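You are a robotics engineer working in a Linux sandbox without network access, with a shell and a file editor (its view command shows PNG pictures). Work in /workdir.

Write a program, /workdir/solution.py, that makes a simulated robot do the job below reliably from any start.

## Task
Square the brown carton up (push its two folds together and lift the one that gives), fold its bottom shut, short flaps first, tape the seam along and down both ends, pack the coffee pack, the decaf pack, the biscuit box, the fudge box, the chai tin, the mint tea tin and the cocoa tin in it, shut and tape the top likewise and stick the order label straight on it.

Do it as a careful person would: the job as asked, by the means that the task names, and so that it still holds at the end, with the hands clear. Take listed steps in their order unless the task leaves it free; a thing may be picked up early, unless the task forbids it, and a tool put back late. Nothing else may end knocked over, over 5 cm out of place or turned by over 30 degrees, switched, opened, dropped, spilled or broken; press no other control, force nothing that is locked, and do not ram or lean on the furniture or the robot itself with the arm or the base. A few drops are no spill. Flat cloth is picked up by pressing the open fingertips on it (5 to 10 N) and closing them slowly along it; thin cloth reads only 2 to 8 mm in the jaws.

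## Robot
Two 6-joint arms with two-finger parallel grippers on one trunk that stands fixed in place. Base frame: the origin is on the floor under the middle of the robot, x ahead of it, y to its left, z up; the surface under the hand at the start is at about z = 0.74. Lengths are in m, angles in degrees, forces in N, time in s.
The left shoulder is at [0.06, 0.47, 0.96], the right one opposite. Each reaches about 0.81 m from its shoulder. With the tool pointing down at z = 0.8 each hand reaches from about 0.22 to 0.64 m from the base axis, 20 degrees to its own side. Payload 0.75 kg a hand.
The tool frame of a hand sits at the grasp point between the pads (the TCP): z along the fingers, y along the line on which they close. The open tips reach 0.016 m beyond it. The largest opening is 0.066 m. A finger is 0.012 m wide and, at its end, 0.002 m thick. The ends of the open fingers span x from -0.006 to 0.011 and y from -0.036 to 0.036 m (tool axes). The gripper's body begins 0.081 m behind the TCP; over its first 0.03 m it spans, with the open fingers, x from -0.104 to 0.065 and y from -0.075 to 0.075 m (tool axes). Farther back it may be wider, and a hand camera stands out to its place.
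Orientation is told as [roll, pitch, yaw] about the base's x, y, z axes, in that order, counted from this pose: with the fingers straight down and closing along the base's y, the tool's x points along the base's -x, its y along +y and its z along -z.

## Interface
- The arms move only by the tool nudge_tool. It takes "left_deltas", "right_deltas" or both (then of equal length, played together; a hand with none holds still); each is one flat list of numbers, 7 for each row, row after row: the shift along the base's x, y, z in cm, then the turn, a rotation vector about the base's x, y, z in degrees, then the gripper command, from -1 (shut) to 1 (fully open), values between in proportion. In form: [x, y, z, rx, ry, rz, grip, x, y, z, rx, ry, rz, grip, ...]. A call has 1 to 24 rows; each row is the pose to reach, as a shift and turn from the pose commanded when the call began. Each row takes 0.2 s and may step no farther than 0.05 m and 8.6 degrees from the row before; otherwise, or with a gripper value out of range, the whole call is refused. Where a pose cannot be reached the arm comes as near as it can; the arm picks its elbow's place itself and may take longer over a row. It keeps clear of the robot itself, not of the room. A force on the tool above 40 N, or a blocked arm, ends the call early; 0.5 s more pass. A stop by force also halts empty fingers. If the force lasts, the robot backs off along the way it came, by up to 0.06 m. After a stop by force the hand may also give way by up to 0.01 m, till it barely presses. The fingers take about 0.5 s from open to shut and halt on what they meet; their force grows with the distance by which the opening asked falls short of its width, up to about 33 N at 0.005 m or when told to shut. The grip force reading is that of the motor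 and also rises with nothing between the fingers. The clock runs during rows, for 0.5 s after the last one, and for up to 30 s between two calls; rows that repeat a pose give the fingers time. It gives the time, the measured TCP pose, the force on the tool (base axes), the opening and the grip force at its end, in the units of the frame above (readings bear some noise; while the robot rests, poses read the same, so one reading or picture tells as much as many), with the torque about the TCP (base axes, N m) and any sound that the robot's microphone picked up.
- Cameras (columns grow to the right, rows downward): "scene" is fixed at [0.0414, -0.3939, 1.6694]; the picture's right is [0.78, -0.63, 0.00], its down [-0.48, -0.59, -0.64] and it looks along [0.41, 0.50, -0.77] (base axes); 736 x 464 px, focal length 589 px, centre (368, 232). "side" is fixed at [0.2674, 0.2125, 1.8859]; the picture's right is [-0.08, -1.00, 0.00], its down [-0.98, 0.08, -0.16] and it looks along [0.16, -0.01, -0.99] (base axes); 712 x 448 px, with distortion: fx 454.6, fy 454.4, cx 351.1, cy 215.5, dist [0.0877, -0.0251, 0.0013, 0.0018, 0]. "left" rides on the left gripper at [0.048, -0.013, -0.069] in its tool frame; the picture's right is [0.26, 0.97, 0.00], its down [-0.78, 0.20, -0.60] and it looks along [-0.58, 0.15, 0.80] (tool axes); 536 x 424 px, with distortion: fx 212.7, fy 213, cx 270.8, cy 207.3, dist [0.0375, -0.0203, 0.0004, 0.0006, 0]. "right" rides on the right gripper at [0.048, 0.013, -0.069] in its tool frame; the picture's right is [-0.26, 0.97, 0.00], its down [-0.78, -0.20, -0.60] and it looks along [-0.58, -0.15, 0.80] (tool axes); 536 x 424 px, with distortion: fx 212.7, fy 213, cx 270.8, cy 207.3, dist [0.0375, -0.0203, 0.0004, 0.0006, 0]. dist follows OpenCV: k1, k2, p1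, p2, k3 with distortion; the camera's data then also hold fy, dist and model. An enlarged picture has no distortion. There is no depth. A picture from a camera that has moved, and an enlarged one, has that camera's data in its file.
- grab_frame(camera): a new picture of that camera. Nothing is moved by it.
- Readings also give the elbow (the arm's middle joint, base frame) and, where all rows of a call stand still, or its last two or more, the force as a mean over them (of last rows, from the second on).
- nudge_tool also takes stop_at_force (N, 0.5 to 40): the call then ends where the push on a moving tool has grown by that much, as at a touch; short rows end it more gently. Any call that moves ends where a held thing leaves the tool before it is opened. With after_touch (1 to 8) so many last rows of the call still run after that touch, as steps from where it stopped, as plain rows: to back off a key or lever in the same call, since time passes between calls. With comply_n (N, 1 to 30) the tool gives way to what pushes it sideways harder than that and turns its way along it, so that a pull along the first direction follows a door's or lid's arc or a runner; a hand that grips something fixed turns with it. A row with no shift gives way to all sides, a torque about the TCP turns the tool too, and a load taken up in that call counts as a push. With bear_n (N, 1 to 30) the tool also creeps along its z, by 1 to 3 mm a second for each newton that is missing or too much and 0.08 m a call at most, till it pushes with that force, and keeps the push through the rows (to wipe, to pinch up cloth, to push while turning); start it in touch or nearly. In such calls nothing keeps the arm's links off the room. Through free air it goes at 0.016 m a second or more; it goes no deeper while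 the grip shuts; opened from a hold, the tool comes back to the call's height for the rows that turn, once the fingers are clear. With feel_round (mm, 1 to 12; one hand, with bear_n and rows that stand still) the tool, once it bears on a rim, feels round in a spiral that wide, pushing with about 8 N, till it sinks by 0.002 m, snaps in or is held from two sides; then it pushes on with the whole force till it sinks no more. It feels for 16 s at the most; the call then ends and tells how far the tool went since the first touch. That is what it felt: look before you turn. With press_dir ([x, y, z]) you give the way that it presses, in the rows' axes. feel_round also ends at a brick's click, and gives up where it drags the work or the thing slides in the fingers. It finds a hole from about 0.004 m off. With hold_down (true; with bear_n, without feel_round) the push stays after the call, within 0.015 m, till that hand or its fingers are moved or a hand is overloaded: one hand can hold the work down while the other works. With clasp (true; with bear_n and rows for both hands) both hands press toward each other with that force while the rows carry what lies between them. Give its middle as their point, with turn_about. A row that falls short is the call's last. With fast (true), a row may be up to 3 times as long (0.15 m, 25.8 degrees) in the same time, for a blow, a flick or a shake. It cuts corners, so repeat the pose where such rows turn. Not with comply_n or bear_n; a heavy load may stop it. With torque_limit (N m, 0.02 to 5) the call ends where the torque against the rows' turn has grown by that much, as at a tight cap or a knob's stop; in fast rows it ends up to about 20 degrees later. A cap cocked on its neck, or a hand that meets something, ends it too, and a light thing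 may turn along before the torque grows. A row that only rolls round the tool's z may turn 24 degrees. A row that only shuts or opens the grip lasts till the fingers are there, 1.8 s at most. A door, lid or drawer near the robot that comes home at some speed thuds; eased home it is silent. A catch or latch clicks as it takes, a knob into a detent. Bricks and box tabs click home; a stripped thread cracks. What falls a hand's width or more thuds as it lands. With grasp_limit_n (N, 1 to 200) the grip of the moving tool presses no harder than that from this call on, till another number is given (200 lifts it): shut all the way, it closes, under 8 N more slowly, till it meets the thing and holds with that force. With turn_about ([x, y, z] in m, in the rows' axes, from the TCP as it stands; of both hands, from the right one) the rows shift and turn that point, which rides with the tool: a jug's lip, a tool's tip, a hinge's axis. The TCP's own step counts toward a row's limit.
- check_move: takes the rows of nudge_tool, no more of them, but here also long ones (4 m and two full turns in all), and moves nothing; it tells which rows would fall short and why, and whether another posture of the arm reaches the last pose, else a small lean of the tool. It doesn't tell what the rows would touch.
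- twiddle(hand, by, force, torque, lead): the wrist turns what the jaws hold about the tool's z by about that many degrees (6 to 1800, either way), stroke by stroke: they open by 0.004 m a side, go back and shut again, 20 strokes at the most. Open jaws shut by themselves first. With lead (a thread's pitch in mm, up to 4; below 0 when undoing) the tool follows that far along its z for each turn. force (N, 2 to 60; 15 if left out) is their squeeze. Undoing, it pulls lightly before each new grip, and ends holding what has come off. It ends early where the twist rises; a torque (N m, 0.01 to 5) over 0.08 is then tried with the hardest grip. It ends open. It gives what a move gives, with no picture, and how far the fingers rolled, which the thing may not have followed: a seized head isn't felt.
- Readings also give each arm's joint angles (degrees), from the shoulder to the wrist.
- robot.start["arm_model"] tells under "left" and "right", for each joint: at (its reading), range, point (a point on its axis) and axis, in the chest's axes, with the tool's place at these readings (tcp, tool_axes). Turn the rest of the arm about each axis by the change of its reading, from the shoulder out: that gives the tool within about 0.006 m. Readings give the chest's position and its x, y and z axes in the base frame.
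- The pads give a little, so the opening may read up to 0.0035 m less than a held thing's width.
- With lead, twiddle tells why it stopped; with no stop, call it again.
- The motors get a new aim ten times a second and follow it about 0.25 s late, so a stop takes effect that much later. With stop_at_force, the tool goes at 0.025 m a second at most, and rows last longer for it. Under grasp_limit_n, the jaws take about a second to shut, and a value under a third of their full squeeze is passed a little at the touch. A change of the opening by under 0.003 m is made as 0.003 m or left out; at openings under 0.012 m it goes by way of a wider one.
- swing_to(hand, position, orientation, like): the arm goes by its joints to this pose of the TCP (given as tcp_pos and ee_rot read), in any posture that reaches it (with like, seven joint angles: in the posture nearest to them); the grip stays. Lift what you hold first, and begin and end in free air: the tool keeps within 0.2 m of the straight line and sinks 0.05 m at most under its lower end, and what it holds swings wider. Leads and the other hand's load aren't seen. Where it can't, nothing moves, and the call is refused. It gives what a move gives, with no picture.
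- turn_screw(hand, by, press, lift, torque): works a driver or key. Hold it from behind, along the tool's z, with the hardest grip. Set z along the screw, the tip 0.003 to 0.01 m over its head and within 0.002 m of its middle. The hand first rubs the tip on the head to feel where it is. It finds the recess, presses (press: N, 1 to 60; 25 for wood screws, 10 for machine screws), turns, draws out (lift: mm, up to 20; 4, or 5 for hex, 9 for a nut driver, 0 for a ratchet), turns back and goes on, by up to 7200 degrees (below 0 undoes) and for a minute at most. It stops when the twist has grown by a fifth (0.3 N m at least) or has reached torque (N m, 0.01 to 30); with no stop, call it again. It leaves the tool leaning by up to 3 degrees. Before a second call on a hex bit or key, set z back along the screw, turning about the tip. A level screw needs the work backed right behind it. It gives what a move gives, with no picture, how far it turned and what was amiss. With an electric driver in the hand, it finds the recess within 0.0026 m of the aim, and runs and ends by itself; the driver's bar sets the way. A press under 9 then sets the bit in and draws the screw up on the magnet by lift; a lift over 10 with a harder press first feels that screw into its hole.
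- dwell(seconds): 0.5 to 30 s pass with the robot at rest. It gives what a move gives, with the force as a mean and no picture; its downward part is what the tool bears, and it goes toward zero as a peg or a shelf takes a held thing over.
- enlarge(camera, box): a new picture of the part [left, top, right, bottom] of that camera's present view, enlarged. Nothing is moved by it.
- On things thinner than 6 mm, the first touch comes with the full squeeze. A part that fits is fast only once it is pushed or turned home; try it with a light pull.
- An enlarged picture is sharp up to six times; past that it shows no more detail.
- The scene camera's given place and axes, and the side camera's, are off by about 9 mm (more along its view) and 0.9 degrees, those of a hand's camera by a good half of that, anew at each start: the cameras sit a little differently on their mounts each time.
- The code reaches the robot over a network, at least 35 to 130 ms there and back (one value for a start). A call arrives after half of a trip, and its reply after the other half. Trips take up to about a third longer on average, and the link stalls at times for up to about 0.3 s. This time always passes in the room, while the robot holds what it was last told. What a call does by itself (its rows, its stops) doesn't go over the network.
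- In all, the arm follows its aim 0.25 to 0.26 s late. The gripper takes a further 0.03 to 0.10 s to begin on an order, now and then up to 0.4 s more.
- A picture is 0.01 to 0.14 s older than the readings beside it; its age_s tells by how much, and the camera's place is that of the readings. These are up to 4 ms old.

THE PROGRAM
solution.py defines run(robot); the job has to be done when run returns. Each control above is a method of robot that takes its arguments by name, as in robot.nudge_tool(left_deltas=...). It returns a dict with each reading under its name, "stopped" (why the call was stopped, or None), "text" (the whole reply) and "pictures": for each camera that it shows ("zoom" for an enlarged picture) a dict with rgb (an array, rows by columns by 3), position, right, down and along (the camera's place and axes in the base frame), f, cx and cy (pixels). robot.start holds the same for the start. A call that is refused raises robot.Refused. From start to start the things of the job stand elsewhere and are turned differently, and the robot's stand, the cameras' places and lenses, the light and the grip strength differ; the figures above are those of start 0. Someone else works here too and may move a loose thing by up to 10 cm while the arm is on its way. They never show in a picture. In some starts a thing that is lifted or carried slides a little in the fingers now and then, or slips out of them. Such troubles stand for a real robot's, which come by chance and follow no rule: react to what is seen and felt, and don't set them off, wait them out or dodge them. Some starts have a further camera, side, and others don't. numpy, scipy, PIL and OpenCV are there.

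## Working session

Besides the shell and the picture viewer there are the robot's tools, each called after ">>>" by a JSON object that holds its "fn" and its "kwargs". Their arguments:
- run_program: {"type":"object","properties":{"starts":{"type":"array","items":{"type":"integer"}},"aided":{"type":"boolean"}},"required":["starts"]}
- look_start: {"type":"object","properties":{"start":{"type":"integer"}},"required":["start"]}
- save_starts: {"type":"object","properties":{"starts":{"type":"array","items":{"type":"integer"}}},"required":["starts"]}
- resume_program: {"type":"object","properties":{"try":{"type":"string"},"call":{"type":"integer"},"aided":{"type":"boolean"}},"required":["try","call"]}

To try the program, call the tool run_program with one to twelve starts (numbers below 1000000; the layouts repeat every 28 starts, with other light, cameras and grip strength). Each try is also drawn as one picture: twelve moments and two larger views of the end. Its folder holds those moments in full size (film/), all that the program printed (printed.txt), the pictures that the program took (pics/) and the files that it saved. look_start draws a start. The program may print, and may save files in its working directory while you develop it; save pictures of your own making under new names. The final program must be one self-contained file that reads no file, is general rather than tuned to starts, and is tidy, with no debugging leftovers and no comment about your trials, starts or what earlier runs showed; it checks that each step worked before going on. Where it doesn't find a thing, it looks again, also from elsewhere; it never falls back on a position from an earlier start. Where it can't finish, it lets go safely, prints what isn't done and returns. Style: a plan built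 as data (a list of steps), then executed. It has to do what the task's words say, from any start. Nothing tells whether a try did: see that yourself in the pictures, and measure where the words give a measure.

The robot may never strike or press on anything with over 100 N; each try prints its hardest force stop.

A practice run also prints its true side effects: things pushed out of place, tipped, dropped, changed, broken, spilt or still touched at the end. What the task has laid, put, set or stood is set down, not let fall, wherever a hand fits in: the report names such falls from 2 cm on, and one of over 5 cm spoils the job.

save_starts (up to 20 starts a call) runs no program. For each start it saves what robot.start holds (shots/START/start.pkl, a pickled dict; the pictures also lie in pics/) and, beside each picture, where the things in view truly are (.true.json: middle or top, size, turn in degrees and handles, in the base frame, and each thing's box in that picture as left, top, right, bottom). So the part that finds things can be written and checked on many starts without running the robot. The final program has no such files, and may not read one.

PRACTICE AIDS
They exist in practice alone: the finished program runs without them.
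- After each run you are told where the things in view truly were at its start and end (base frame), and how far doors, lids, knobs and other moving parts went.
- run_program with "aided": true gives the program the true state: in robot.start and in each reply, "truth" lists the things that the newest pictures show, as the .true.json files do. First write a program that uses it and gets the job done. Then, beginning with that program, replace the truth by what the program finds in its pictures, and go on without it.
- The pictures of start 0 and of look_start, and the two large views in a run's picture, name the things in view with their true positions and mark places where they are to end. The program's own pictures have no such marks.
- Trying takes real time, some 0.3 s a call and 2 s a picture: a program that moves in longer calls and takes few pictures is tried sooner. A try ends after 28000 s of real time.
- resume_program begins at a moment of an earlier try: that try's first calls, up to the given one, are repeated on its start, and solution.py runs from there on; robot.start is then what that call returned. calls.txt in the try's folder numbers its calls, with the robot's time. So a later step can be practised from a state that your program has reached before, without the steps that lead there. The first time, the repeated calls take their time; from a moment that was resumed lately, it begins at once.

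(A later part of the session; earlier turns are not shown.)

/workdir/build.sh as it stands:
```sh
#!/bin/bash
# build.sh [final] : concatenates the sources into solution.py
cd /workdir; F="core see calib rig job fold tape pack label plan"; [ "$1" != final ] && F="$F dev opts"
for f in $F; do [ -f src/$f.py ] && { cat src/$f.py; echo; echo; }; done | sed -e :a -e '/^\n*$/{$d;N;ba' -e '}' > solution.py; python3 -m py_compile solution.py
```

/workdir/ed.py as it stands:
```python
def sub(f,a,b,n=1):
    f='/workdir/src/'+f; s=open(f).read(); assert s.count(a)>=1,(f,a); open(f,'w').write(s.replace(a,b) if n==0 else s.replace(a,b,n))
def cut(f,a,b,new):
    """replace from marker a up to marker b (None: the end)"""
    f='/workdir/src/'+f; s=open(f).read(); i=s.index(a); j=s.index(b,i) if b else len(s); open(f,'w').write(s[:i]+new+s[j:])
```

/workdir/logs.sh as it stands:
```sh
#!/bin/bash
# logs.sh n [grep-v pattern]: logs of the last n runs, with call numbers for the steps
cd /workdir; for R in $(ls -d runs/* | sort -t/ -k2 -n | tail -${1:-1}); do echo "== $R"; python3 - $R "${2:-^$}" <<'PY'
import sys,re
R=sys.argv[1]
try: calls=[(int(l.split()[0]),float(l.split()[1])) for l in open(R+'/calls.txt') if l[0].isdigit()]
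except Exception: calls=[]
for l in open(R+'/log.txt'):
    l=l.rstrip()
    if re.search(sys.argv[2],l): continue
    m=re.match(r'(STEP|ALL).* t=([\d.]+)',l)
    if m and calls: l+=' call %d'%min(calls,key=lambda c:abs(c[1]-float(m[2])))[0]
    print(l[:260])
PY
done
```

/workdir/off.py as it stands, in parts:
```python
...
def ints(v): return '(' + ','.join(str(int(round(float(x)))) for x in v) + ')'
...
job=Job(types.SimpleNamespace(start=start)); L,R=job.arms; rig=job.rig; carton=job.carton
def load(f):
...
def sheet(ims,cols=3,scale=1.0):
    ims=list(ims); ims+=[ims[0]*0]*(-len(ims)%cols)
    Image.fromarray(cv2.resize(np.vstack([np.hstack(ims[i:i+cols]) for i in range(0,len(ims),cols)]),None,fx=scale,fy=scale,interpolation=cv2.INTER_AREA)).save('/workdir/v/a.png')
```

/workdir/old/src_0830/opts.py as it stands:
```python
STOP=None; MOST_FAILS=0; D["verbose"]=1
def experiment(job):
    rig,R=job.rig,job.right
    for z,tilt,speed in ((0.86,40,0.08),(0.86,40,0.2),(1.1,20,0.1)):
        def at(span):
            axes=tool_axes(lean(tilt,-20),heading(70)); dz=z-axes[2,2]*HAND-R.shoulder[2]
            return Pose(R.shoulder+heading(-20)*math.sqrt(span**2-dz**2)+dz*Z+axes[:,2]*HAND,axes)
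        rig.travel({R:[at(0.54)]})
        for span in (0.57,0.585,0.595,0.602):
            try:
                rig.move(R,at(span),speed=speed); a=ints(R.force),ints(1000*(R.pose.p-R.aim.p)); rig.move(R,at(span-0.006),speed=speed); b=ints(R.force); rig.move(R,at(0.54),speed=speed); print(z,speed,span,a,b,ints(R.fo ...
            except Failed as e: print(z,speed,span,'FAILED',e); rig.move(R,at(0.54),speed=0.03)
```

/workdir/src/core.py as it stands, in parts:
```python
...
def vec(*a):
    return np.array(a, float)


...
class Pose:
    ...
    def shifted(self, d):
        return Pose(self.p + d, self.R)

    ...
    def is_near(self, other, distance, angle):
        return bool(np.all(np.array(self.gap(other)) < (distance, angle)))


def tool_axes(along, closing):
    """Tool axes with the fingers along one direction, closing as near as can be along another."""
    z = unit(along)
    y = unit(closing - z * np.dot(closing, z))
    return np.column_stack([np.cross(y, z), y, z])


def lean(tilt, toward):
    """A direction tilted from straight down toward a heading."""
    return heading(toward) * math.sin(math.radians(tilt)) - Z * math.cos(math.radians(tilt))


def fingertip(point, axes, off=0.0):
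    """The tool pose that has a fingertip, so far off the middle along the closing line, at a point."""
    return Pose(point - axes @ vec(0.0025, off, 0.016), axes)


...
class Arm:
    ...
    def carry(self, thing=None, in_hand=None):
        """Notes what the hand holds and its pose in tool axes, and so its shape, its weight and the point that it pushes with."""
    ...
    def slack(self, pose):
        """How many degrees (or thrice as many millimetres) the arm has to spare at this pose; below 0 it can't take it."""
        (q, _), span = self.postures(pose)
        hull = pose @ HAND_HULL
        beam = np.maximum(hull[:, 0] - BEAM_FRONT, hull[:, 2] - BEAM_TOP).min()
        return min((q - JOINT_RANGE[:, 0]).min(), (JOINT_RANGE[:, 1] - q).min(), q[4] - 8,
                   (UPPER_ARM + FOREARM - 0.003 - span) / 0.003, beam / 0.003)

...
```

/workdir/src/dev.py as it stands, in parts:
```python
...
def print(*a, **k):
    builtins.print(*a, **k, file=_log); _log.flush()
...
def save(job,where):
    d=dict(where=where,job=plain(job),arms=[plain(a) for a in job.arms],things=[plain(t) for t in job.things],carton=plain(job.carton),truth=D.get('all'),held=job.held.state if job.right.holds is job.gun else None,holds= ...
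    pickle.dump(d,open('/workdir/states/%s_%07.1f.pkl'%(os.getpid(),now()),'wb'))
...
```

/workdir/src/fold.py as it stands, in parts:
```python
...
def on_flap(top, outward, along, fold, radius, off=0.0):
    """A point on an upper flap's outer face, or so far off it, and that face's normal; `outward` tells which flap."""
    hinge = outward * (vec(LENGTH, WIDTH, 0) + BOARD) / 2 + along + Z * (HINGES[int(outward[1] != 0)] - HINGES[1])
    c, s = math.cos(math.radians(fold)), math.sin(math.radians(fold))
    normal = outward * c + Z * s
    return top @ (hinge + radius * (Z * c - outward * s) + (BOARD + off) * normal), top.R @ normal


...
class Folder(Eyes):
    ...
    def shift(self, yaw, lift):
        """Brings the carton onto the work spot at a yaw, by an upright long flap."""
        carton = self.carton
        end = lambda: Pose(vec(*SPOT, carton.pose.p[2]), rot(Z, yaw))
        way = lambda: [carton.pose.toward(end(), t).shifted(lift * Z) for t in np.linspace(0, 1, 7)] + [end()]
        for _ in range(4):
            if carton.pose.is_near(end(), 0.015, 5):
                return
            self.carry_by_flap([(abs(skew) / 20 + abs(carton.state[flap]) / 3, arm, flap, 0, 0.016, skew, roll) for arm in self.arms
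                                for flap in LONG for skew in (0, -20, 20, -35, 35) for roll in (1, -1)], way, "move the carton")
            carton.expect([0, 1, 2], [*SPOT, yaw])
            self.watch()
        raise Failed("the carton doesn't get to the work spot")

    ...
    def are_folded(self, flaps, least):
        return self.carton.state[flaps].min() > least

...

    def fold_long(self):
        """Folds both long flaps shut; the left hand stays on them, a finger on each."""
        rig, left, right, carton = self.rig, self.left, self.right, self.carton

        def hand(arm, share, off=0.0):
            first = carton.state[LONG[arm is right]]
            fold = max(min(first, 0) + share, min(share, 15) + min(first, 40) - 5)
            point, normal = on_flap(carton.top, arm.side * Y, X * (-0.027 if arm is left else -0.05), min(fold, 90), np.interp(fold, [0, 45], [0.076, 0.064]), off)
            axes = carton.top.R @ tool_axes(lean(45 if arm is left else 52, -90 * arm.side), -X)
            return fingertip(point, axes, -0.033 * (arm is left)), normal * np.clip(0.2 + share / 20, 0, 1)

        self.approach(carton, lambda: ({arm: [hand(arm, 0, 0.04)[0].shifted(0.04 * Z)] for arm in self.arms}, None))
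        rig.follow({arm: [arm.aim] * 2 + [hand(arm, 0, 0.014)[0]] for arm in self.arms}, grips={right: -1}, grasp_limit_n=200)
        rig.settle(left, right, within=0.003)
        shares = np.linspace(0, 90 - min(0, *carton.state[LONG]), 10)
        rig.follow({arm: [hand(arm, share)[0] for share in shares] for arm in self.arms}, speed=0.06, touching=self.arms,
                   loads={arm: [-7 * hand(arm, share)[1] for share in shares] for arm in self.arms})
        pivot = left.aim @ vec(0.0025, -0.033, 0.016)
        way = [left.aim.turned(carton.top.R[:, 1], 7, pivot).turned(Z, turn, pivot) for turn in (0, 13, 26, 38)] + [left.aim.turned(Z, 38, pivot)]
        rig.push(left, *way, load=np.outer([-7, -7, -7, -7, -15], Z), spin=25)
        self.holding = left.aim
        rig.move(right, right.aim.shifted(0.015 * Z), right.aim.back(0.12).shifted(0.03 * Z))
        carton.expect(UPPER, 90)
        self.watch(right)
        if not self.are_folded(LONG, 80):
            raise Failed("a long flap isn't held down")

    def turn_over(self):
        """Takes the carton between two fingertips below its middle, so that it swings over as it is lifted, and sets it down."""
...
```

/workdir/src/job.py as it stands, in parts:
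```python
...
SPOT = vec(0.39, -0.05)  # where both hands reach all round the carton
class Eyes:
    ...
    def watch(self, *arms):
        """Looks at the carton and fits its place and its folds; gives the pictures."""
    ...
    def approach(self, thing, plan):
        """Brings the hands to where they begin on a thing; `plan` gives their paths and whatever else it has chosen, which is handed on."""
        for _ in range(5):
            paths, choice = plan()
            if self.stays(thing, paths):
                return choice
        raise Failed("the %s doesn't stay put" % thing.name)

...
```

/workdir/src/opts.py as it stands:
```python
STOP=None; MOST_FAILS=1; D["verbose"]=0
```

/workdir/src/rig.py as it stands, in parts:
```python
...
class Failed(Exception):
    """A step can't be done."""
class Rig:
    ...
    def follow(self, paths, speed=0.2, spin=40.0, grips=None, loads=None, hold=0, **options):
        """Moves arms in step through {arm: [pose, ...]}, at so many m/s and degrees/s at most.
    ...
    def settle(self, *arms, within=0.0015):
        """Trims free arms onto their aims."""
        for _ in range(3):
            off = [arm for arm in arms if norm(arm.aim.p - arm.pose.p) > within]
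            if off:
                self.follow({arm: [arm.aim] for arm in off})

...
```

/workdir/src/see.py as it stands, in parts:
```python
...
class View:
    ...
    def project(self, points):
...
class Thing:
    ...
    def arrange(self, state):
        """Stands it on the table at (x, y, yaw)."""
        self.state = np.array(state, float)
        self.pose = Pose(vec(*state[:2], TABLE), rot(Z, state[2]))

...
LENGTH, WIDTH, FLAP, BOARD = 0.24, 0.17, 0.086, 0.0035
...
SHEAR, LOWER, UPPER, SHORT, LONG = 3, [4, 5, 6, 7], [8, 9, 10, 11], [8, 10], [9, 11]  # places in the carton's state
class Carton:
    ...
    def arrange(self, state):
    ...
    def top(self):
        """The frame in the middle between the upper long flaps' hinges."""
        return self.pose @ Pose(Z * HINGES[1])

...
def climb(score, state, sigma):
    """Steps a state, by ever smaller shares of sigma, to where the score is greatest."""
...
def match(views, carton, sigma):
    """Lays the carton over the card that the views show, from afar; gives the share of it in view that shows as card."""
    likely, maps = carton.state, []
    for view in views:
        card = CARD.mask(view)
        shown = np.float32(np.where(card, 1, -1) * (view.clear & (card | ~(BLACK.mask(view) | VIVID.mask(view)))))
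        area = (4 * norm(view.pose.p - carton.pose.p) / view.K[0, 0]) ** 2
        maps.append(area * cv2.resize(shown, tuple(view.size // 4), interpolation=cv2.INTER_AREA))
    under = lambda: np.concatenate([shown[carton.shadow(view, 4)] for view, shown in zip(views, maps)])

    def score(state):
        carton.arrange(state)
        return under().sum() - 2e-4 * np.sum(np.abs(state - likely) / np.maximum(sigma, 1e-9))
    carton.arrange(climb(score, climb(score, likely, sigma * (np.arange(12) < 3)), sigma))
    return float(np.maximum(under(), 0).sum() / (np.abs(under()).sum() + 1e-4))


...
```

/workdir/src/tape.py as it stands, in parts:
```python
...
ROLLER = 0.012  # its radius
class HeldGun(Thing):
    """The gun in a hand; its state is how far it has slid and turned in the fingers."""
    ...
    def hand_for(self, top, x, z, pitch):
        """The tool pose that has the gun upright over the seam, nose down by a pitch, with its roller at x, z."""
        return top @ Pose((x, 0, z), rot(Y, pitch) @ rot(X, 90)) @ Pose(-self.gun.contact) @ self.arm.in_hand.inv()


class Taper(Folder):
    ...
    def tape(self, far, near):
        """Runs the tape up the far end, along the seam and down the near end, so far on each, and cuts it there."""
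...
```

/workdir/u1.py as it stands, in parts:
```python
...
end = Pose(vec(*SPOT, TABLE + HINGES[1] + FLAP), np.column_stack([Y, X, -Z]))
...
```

View /workdir/v/a.png

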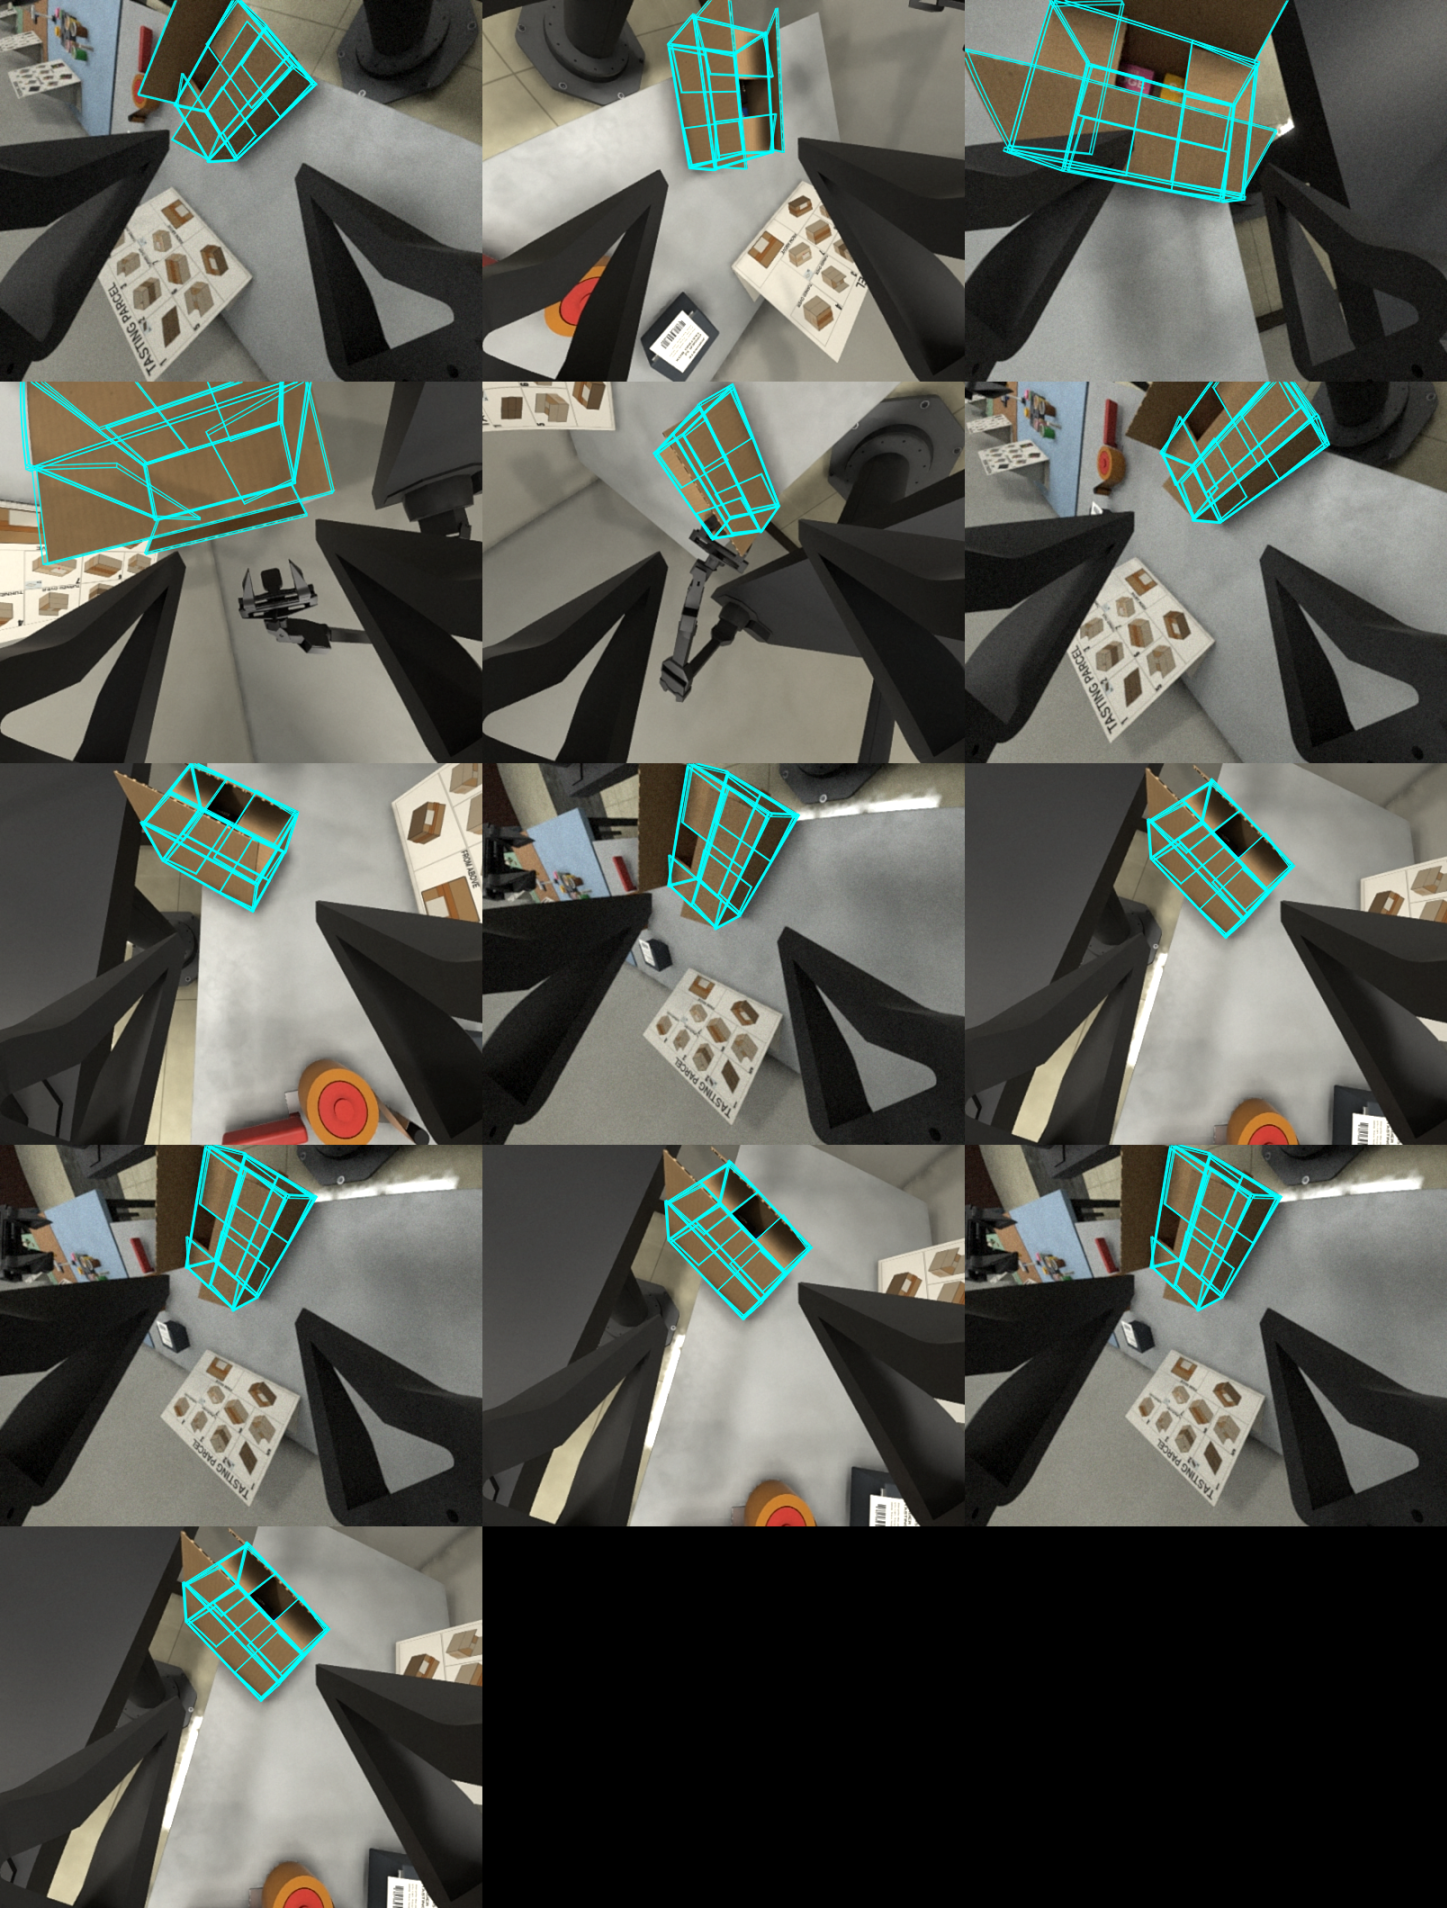

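```bash
cd /workdir; cat > /tmp/e.py <<'EOF'
from ed import *
sub('see.py','''    carton.arrange(climb(score, climb(score, likely, sigma * (np.arange(12) < 3)), sigma))
''','''    state = climb(score, likely, sigma * (np.arange(12) < 3))
    for flap in LONG + SHORT if sigma[UPPER].any() else []:
        state = max((np.where(np.arange(12) == flap, fold, state) for fold in (state[flap], 0, 30, 60, 90)), key=score)
    carton.arrange(climb(score, state, sigma))
''')
cut('fold.py','    def fold_long(self):','        pivot = left.aim','''    def fold_long(self):
        """Folds both long flaps shut; the left hand stays on them, a finger on each.

        Stiff flaps are folded together, each backing the other; one that is creased is pinned down first.
        """
        rig, left, right, carton = self.rig, self.left, self.right, self.carton

        def hand(arm, share, off=0.0):
            first = carton.state[LONG[arm is right]]
            fold = np.interp(share, [0, 1], [np.interp(first, [-90, 0, 8, 48], [-90, 0, 0, 38]), 90])
            point, normal = on_flap(carton.top, arm.side * Y, X * (-0.027 if arm is left else -0.05), fold, np.interp(fold, [0, 45], [0.076, 0.064]), off)
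            axes = carton.top.R @ tool_axes(lean(45 if arm is left else 52, -90 * arm.side), -X)
            return fingertip(point, axes, -0.033 * (arm is left)), normal * np.clip(0.2 + 4.5 * share, 0, 1)

        def sweep(shares, forces):
            rig.follow({arm: [hand(arm, share)[0] for share in shares[arm]] for arm in self.arms}, speed=0.06, touching=self.arms,
                       loads={arm: [-force * hand(arm, share)[1] for share in shares[arm]] for arm, force in zip(self.arms, forces)})

        self.approach(carton, lambda: ({arm: [hand(arm, 0, 0.04)[0].shifted(0.04 * Z)] for arm in self.arms}, None))
        rig.follow({arm: [arm.aim] * 2 + [hand(arm, 0, 0.014)[0]] for arm in self.arms}, grips={right: -1}, grasp_limit_n=200)
        rig.settle(left, right, within=0.003)
        before, shares = carton.pose, np.linspace(0, 1, 10)
        if carton.state[LONG[0]] > 20:
            sweep({left: shares, right: [0]}, (7, 0))
            sweep({left: [1], right: shares}, (14, 7))
        else:
            sweep({left: shares, right: shares}, (7, 7))
''')
sub('fold.py','''        if not self.are_folded(LONG, 80):
            raise Failed("a long flap isn't held down")''','''        if not (self.are_folded(LONG, 80) and before.is_near(carton.pose, 0.02, 6)):
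            raise Failed("a long flap isn't held down")''')
sub('fold.py','if carton.pose.is_near(end(), 0.015, 5):','if carton.pose.is_near(end(), 0.015, 5) or self.are_folded(LONG, 25):')
EOF
PYTHONPATH=. python3 /tmp/e.py; ./build.sh; cat > u10.py <<'EOF'
from off import *
for f in sorted(glob.glob('runs/122_start6/*watch.pkl'))+sorted(glob.glob('runs/11[3-6]_start*/*watch.pkl')):
    V,d=load(f); k=carton.state
    if carton.lying: continue
    t=time.time(); m=match(V,carton,np.r_[0.04,0.04,12,3,np.zeros(4),np.full(4,20)]); t=time.time()-t
    print(f[5:], round(m,2), ints((carton.state-k)[:3]*vec(1000,1000,1)), ints(k[8:]), ints(carton.state[8:]), '%.1fs'%t)
# reach along the tape path
R.carry(); held=HeldGun(job.gun,R); wall=LENGTH/2+BOARD+ROLLER
pts=[(wall+0.03,0,72),(wall+0.02,-0.07,76),(wall,-0.03,73),(0.112,0.022,60),(0,0.014,47),(-0.116,0.018,34),(-wall-0.012,0.018,33),(-wall-0.012,-0.014,30),(-wall,-0.032,31),(-wall,-0.055,35),(-wall,-0.055,54),(-wall,-0.055,66),(-wall-0.03,-0.055,50),(-wall-0.03,0.04,50)]
carton.lying=False
for dx,dy,yaw in ((0,0,-18),(0,0,-23),(0,0,-13),(.015,0,-18),(-.015,0,-18),(0,.015,-18),(0,-.015,-18),(-.01,.01,-23),(.035,.046,-27)):
    carton.arrange(np.r_[SPOT+(dx,dy),yaw,90,np.full(8,90)])
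    print(dx,dy,yaw,ints([R.slack(held.hand_for(carton.top,*p)) for p in pts]))
EOF
python3 u10.py
```

```text
122_start6/v0644_watch.pkl 0.98 (0,0,0) (-1,2,0,0) (-1,4,3,0) 0.1s
122_start6/v0661_watch.pkl 0.97 (0,0,-1) (-2,2,4,0) (-2,4,6,0) 0.1s
122_start6/v0687_watch.pkl 0.93 (0,0,0) (75,1,75,-1) (75,1,75,-1) 0.1s
122_start6/v0721_watch.pkl 0.93 (0,0,-1) (74,38,80,-1) (76,38,85,-1) 0.1s
122_start6/v0739_watch.pkl 0.98 (0,0,1) (74,39,80,-1) (74,41,80,0) 0.1s
122_start6/v0759_watch.pkl 0.97 (0,0,0) (90,91,89,90) (90,91,89,-5) 0.0s
122_start6/v0861_watch.pkl 0.97 (-5,0,0) (80,94,88,90) (82,94,88,3) 0.1s
122_start6/v0863_watch.pkl 0.98 (0,0,1) (80,93,87,92) (85,93,89,0) 0.1s
113_start0/v0116_watch.pkl 0.99 (0,0,0) (0,0,-1,1) (3,0,7,3) 0.1s
113_start0/v0140_watch.pkl 0.95 (0,0,0) (92,0,92,1) (92,0,92,1) 0.1s
113_start0/v0159_watch.pkl 0.99 (0,0,0) (92,-1,92,1) (92,5,92,6) 0.1s
113_start0/v0178_watch.pkl 0.99 (0,0,0) (90,89,88,91) (90,89,88,91) 0.0s
113_start6/v0115_watch.pkl 0.99 (0,0,0) (4,1,2,0) (11,1,10,0) 0.1s
113_start6/v0140_watch.pkl 0.95 (0,0,0) (92,0,92,0) (92,0,92,0) 0.1s
113_start6/v0159_watch.pkl 0.98 (0,0,0) (92,1,92,-1) (92,4,92,0) 0.1s
113_start6/v0177_watch.pkl 0.98 (-5,0,0) (86,89,90,90) (86,89,90,90) 0.1s
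116_start6/v0275_watch.pkl 0.98 (0,0,0) (86,88,90,90) (86,88,90,90) 0.1s
0 0 -18 (27,31,32,27,35,38,37,22,18,15,36,30,33,43)
0 0 -23 (31,28,30,29,41,38,33,22,18,15,36,35,33,33)
0 0 -13 (23,29,32,26,29,38,37,22,18,15,35,25,33,51)
0.015 0 -18 (23,29,32,27,34,38,37,22,18,15,36,29,33,43)
-0.015 0 -18 (31,29,30,27,37,38,37,22,18,15,36,32,33,42)
0 0.015 -18 (24,30,32,28,36,38,37,22,18,15,36,31,33,38)
0 -0.015 -18 (30,31,31,26,34,38,37,22,18,15,36,29,33,47)
-0.01 0.01 -23 (31,27,29,30,43,36,29,22,18,15,36,37,33,29)
0.035 0.046 -27 (17,23,23,28,33,17,11,12,15,15,27,32,21,12)
```

>>> {"fn": "resume_program", "kwargs": {"try": "122_start6", "call": 435, "aided": true}}

```text
start 6: the program ran to its end; ended at 920 s after 107 calls; force stops 0; side effects: none; picture: runs/123_start6/film.png
truly, at the start (base frame, m): brown carton middle [0.5, -0.035, 0.742], turned -90.0 degrees; coffee pack middle [0.401, 0.21, 0.757], turned 21.0 degrees; brown carton inside top [0.455, -0.035, 0.828], turned -90.0 degrees; decaf pack middle [0.561, 0.382, 0.757], turned -132.0 degrees; biscuit box middle [0.56, 0.18, 0.755], turned -88.0 degrees; fudge box middle [0.663, 0.158, 0.754], turned 84.0 degrees; chai tin middle [0.681, 0.352, 0.758], turned -111.0 degrees; mint tea tin middle [0.443, 0.369, 0.758], turned 122.0 degrees; cocoa tin middle [0.357, 0.319, 0.758], turned 59.0 degrees; order label middle [0.745, -0.42, 0.815], turned -90.0 degrees; brown carton front bottom flap middle [0.406, -0.035, 0.742], turned to 0.0 degrees (shut 90.0, open 0.0); brown carton left bottom flap middle [0.41, 0.0, 0.749], turned to 0.0 degrees (shut 90.0, open 0.0); brown carton back bottom flap middle [0.406, -0.205, 0.752], turned to 0.0 degrees (shut 90.0, open 0.0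); brown carton left wall middle [0.5, 0.0, 0.749], turned to 2.0 degrees (shut 90.0, open 0.0); brown carton back wall middle [0.5, -0.205, 0.752], turned to 178.0 degrees (shut 90.0, open 0.0); brown carton left top flap middle [0.59, 0.0, 0.749], turned to 0.0 degrees (shut 90.0, open 0.0)
truly, at the end (base frame, m): brown carton middle [0.433, 0.029, 0.792], turned -23.0 degrees; coffee pack middle [0.378, 0.019, 0.764], turned -17.0 degrees; brown carton inside top [0.4, -0.051, 0.748], turned -23.0 degrees; decaf pack middle [0.473, -0.02, 0.764], turned 159.0 degrees; biscuit box middle [0.335, -0.089, 0.762], turned -25.0 degrees; fudge box middle [0.431, -0.13, 0.761], turned 156.0 degrees; chai tin middle [0.458, -0.08, 0.765], turned -114.0 degrees; mint tea tin middle [0.411, -0.057, 0.761], turned 67.0 degrees; cocoa tin middle [0.363, -0.037, 0.765], turned 70.0 degrees; order label middle [0.379, -0.092, 0.845], turned -113.0 degrees; brown carton back top flap middle [0.389, -0.094, 0.843], turned to 90.2 degrees (shut 90.0, open 0.0); brown carton front top flap middle [0.416, -0.011, 0.843], turned to 90.2 degrees (shut 90.0, open 0.0); brown carton left top flap middle [0.33, -0.02, 0.839], turned to 90.0 degrees (shut 90.0, open 0.0); brown carton right top flap middle [0.475, -0.084, 0.839], turned to 90.0 degrees (shut 90.0, open 0.0); brown carton back wall middle [0.372, -0.133, 0.792], turned to 92.2 degrees (shut 90.0, open 0.0); brown carton left wall middle [0.29, -0.005, 0.792], turned to 87.8 degrees (shut 90.0, open 0.0)
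truly, parts that move: brown carton front bottom flap turns from 90 (shut) to 0 (open) degrees: 0 at the start, 0 to 90.1 on the way, 90 at the end; brown carton left bottom flap turns from 90 (shut) to 0 (open) degrees: 0 at the start, 0 to 89.9 on the way, 89.7 at the end; brown carton back bottom flap turns from 90 (shut) to 0 (open) degrees: 0 at the start, 0 to 90.2 on the way, 90 at the end; brown carton left wall turns from 90 (shut) to 0 (open) degrees: 2 at the start, 2 to 87.8 on the way, 87.8 at the end; brown carton back wall turns from 90 (shut) to 0 (open) degrees: 178 at the start, 92.2 to 178 on the way, 92.2 at the end; brown carton left top flap turns from 90 (shut) to 0 (open) degrees: 0 at the start, 0 to 129.1 on the way, 90 at the end; brown carton right top flap turns from 90 (shut) to 0 (open) degrees: -0 at the start, -0 to 129.5 on the way, 90 at the end; brown carton right wall turns from 90 (shut) to 0 (open) degrees: 87.7 at the start, 87.7 to 87.8 on the way, 87.8 at the end
```

```bash
cd /workdir; ./logs.sh 1
```

```text
== runs/123_start6
resume (np.float64(0.0), (16, 1))
STEP 16.1 fold_long  t=739.2 call 435
   watch t=762 m0.98 q0.86 n1 est (392,-54,793) y-22 sh89 U(90,90,90,87) | err(-10,-1,0) 0.1 up(0,0,10) phi88 bT=90 fB=90 fT=90 lB=90 lT=90
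STEP 16.2 take_gun  t=762.4 call 445
   confirm True q0.93 tape(-6,1,1)
   confirm True q0.91 tape(-6,1,1)
   check t=779 q0.80 gun (-3,0,3) [0.  1.9 0.6] err (-7,-2,3) yaw 0.5 tilt -0.4
STEP 16.3 tape 0.07 t=779.2 call 455
   check t=792 q0.83 gun (-1,-1,5) [0.2 1.7 0.5] err (-10,-5,0) yaw 1.2 tilt 0.1
   check t=801 q0.80 gun (0,0,5) [0.4 1.9 1.2] err (-9,-5,0) yaw 0.2 tilt -0.2
   check t=824 q0.71 gun (0,-1,4) [0.7 2.1 0.8] err (-10,-5,-1) yaw 0.2 tilt 0.7
  >> t=829.7 heard: rip, snap, rip
  >> t=832.6 heard: snap
STEP 16.4 put_gun  t=835.0 call 493
   check t=849 q0.74 gun (-1,-1,2) [0.4 2.  0.6] err (-7,-3,2) yaw 1.2 tilt -0.2
   set down t=855.2 | r p(457,-502,769) e(-2,-2,2) r0.3 F(-2,0,10) o51.7
   confirm True q0.91 tape(-7,0,1)
   watch t=860 m0.97 q0.84 n2 est (392,-53,793) y-22 sh88 U(88,87,90,86) | err(-10,-1,1) 0.2 up(0,0,10) phi88 bT=90 fT=90 lT=90 rT=90
   taped share 1.00
   taped share 1.00
   taped share 1.00
STEP 17.0 take_label  t=870.4 call 510
   confirm True q0.86 orde(-3,0,90)
STEP 17.1 stick_label  t=886.7 call 520
   pick_out True q0.93 orde(-11,0,-89)
   labelled True label at(2,-41,1) yaw -0.6 tilt 0 est (392,-53,793) y-22 sh88 U(88,87,90,86) | err(-10,-1,1) 0.2 up(0,0,10) phi88 bT=90 fT=90 lT=90 rT=90
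ALL DONE t=919 real 222 call 538
```

```bash
cd /workdir; ls runs/123_start6/*.png runs/123_start6/film; python3 -c "
from PIL import Image
a=Image.open('runs/123_start6/end.png'); print(a.size)
import glob
b=Image.open('runs/123_start6/film.png'); print(b.size); b=b.crop((0,600,1280,1000))
a=a.resize((int(a.width*500/a.height),500)); c=Image.new('RGB',(1280,900)); c.paste(a,(0,0)); c.paste(b,(0,500)); c.save('v/a.png')"; grep -n "" runs/123_start6/calls.txt | sed -n 482,495p | cut -c1-150
```

```text
runs/123_start6/end.png
runs/123_start6/film.png

runs/123_start6/film:
00_638s.png
01_672s.png
02_708s.png
03_708s.png
04_746s.png
05_785s.png
06_827s.png
07_870s.png
08_917s.png
09_917s.png
10_920s.png
11_920s.png
(736, 464)
(1280, 1000)
482:482 820.8 s nudge_tool
483:483 822.4 s nudge_tool
484:484 824.2 s nudge_tool
485:485 824.4 s grab_frame
486:486 825.5 s nudge_tool
487:487 826.7 s nudge_tool
488:488 827.6 s nudge_tool
489:489 828.6 s nudge_tool
490:490 829.7 s nudge_tool
491:491 830.9 s nudge_tool
492:492 832.6 s nudge_tool
493:493 835.0 s nudge_tool
494:494 839.9 s nudge_tool
495:495 844.5 s nudge_tool
```

View /workdir/v/a.png

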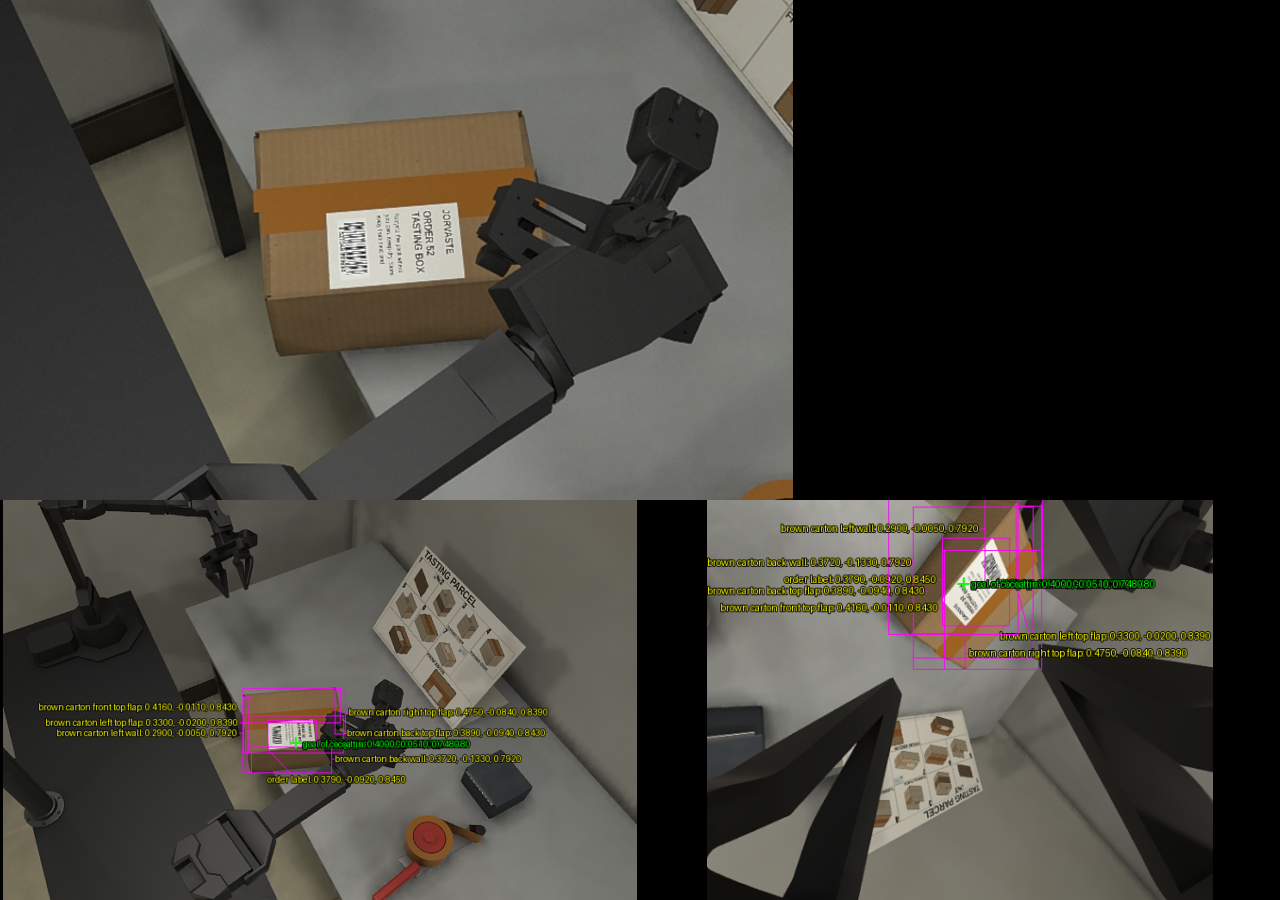

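```bash
cd /workdir; ls v | head -50; ls runs/123_start6/*tape.pkl; grep -l enlarge runs/*/calls.txt | head -5; cat > u10.py <<'EOF'
from off import *
ims=[]
for f in sorted(glob.glob('runs/123_start6/*tape.pkl'))[-2:]:
    V,d=load(f); v=V[0]
    im=np.clip(v.rgb*1.5,0,255).astype(np.uint8)
    for e in (1,-1):
        for z in np.arange(0,0.091,0.01):
            p=v.project(carton.top@vec(e*0.1235,0.03,-z))[0]; cv2.circle(im,np.int32(p),1,(0,255,255),-1)
    ims.append(im[:260,120:440])
sheet(ims,2,2)
EOF
python3 u10.py
```

```text
a.png
b.png
scene6.png
side6.png
runs/123_start6/v0860_tape.pkl
runs/123_start6/v0863_tape.pkl
runs/123_start6/v0870_tape.pkl
runs/003_start0/calls.txt
runs/004_start0/calls.txt
runs/006_start4/calls.txt
runs/008_start4/calls.txt
runs/009_start4/calls.txt
```

View /workdir/v/a.png

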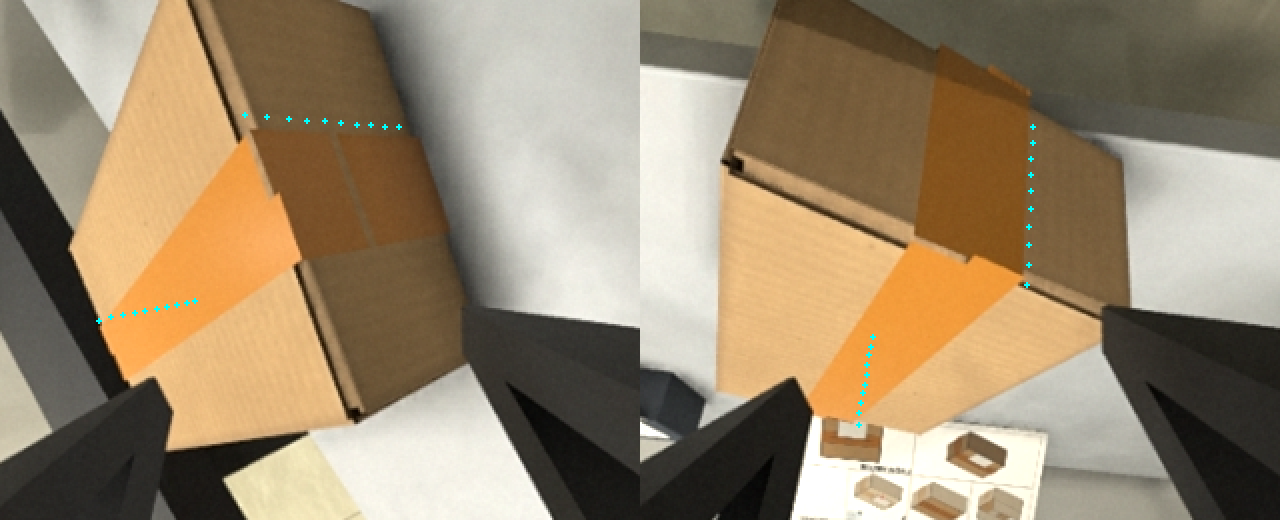

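```bash
cd /workdir; ls runs/003_start0/pics runs/004_start0/pics | head -40; ls runs/003_start0/*.png runs/004_start0/*.png
```

```text
runs/003_start0/pics:
000_left.json
000_left.png
000_right.json
000_right.png
000_scene.json
000_scene.png
000_side.json
000_side.png
001_zoom.json
001_zoom.png
002_zoom.json
002_zoom.png
003_zoom.json
003_zoom.png
004_zoom.json
004_zoom.png
005_zoom.json
005_zoom.png
006_zoom.json
006_zoom.png
007_zoom.json
007_zoom.png
008_zoom.json
008_zoom.png

runs/004_start0/pics:
000_left.json
000_left.png
000_right.json
000_right.png
000_scene.json
000_scene.png
000_side.json
000_side.png
023_right.json
023_right.png
024_scene.json
024_scene.png
026_right.json
runs/003_start0/film.png
runs/003_start0/z_gun.png
runs/003_start0/z_gun2.png
runs/003_start0/z_label.png
runs/003_start0/z_label2.png
runs/003_start0/z_poster.png
runs/003_start0/z_poster1.png
runs/003_start0/z_poster2.png
runs/003_start0/z_poster3.png
runs/004_start0/a0.png
runs/004_start0/a1.png
runs/004_start0/a2.png
runs/004_start0/a3.png
runs/004_start0/a4.png
runs/004_start0/a5.png
runs/004_start0/a6.png
runs/004_start0/a7.png
runs/004_start0/film.png
```

View /workdir/runs/003_start0/z_poster.png

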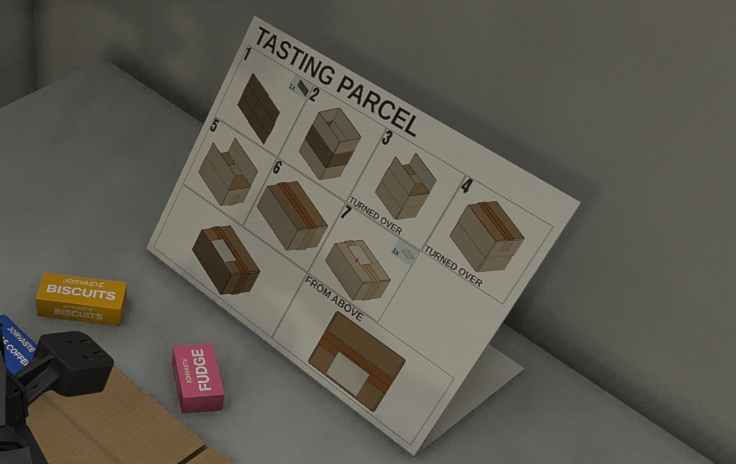

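```bash
cd /workdir; python3 - <<'EOF'
import json,glob
for f in glob.glob('shots/0/pics/*scene.true.json')+glob.glob('start0/pics/*scene.true.json'):
    for t in json.load(open(f)):
        print({k:v for k,v in t.items() if k not in('box',)} if 'label' in t['name'] or t['name'] in('brown carton','coffee pack') else t['name'])
    break
EOF
echo 'STOP=None; MOST_FAILS=2; D["verbose"]=0' > src/opts.py; ./build.sh; cp -r src old/src_0930
```

```text
Traceback (most recent call last):
  File "<stdin>", line 4, in <module>
TypeError: string indices must be integers, not 'str'
```

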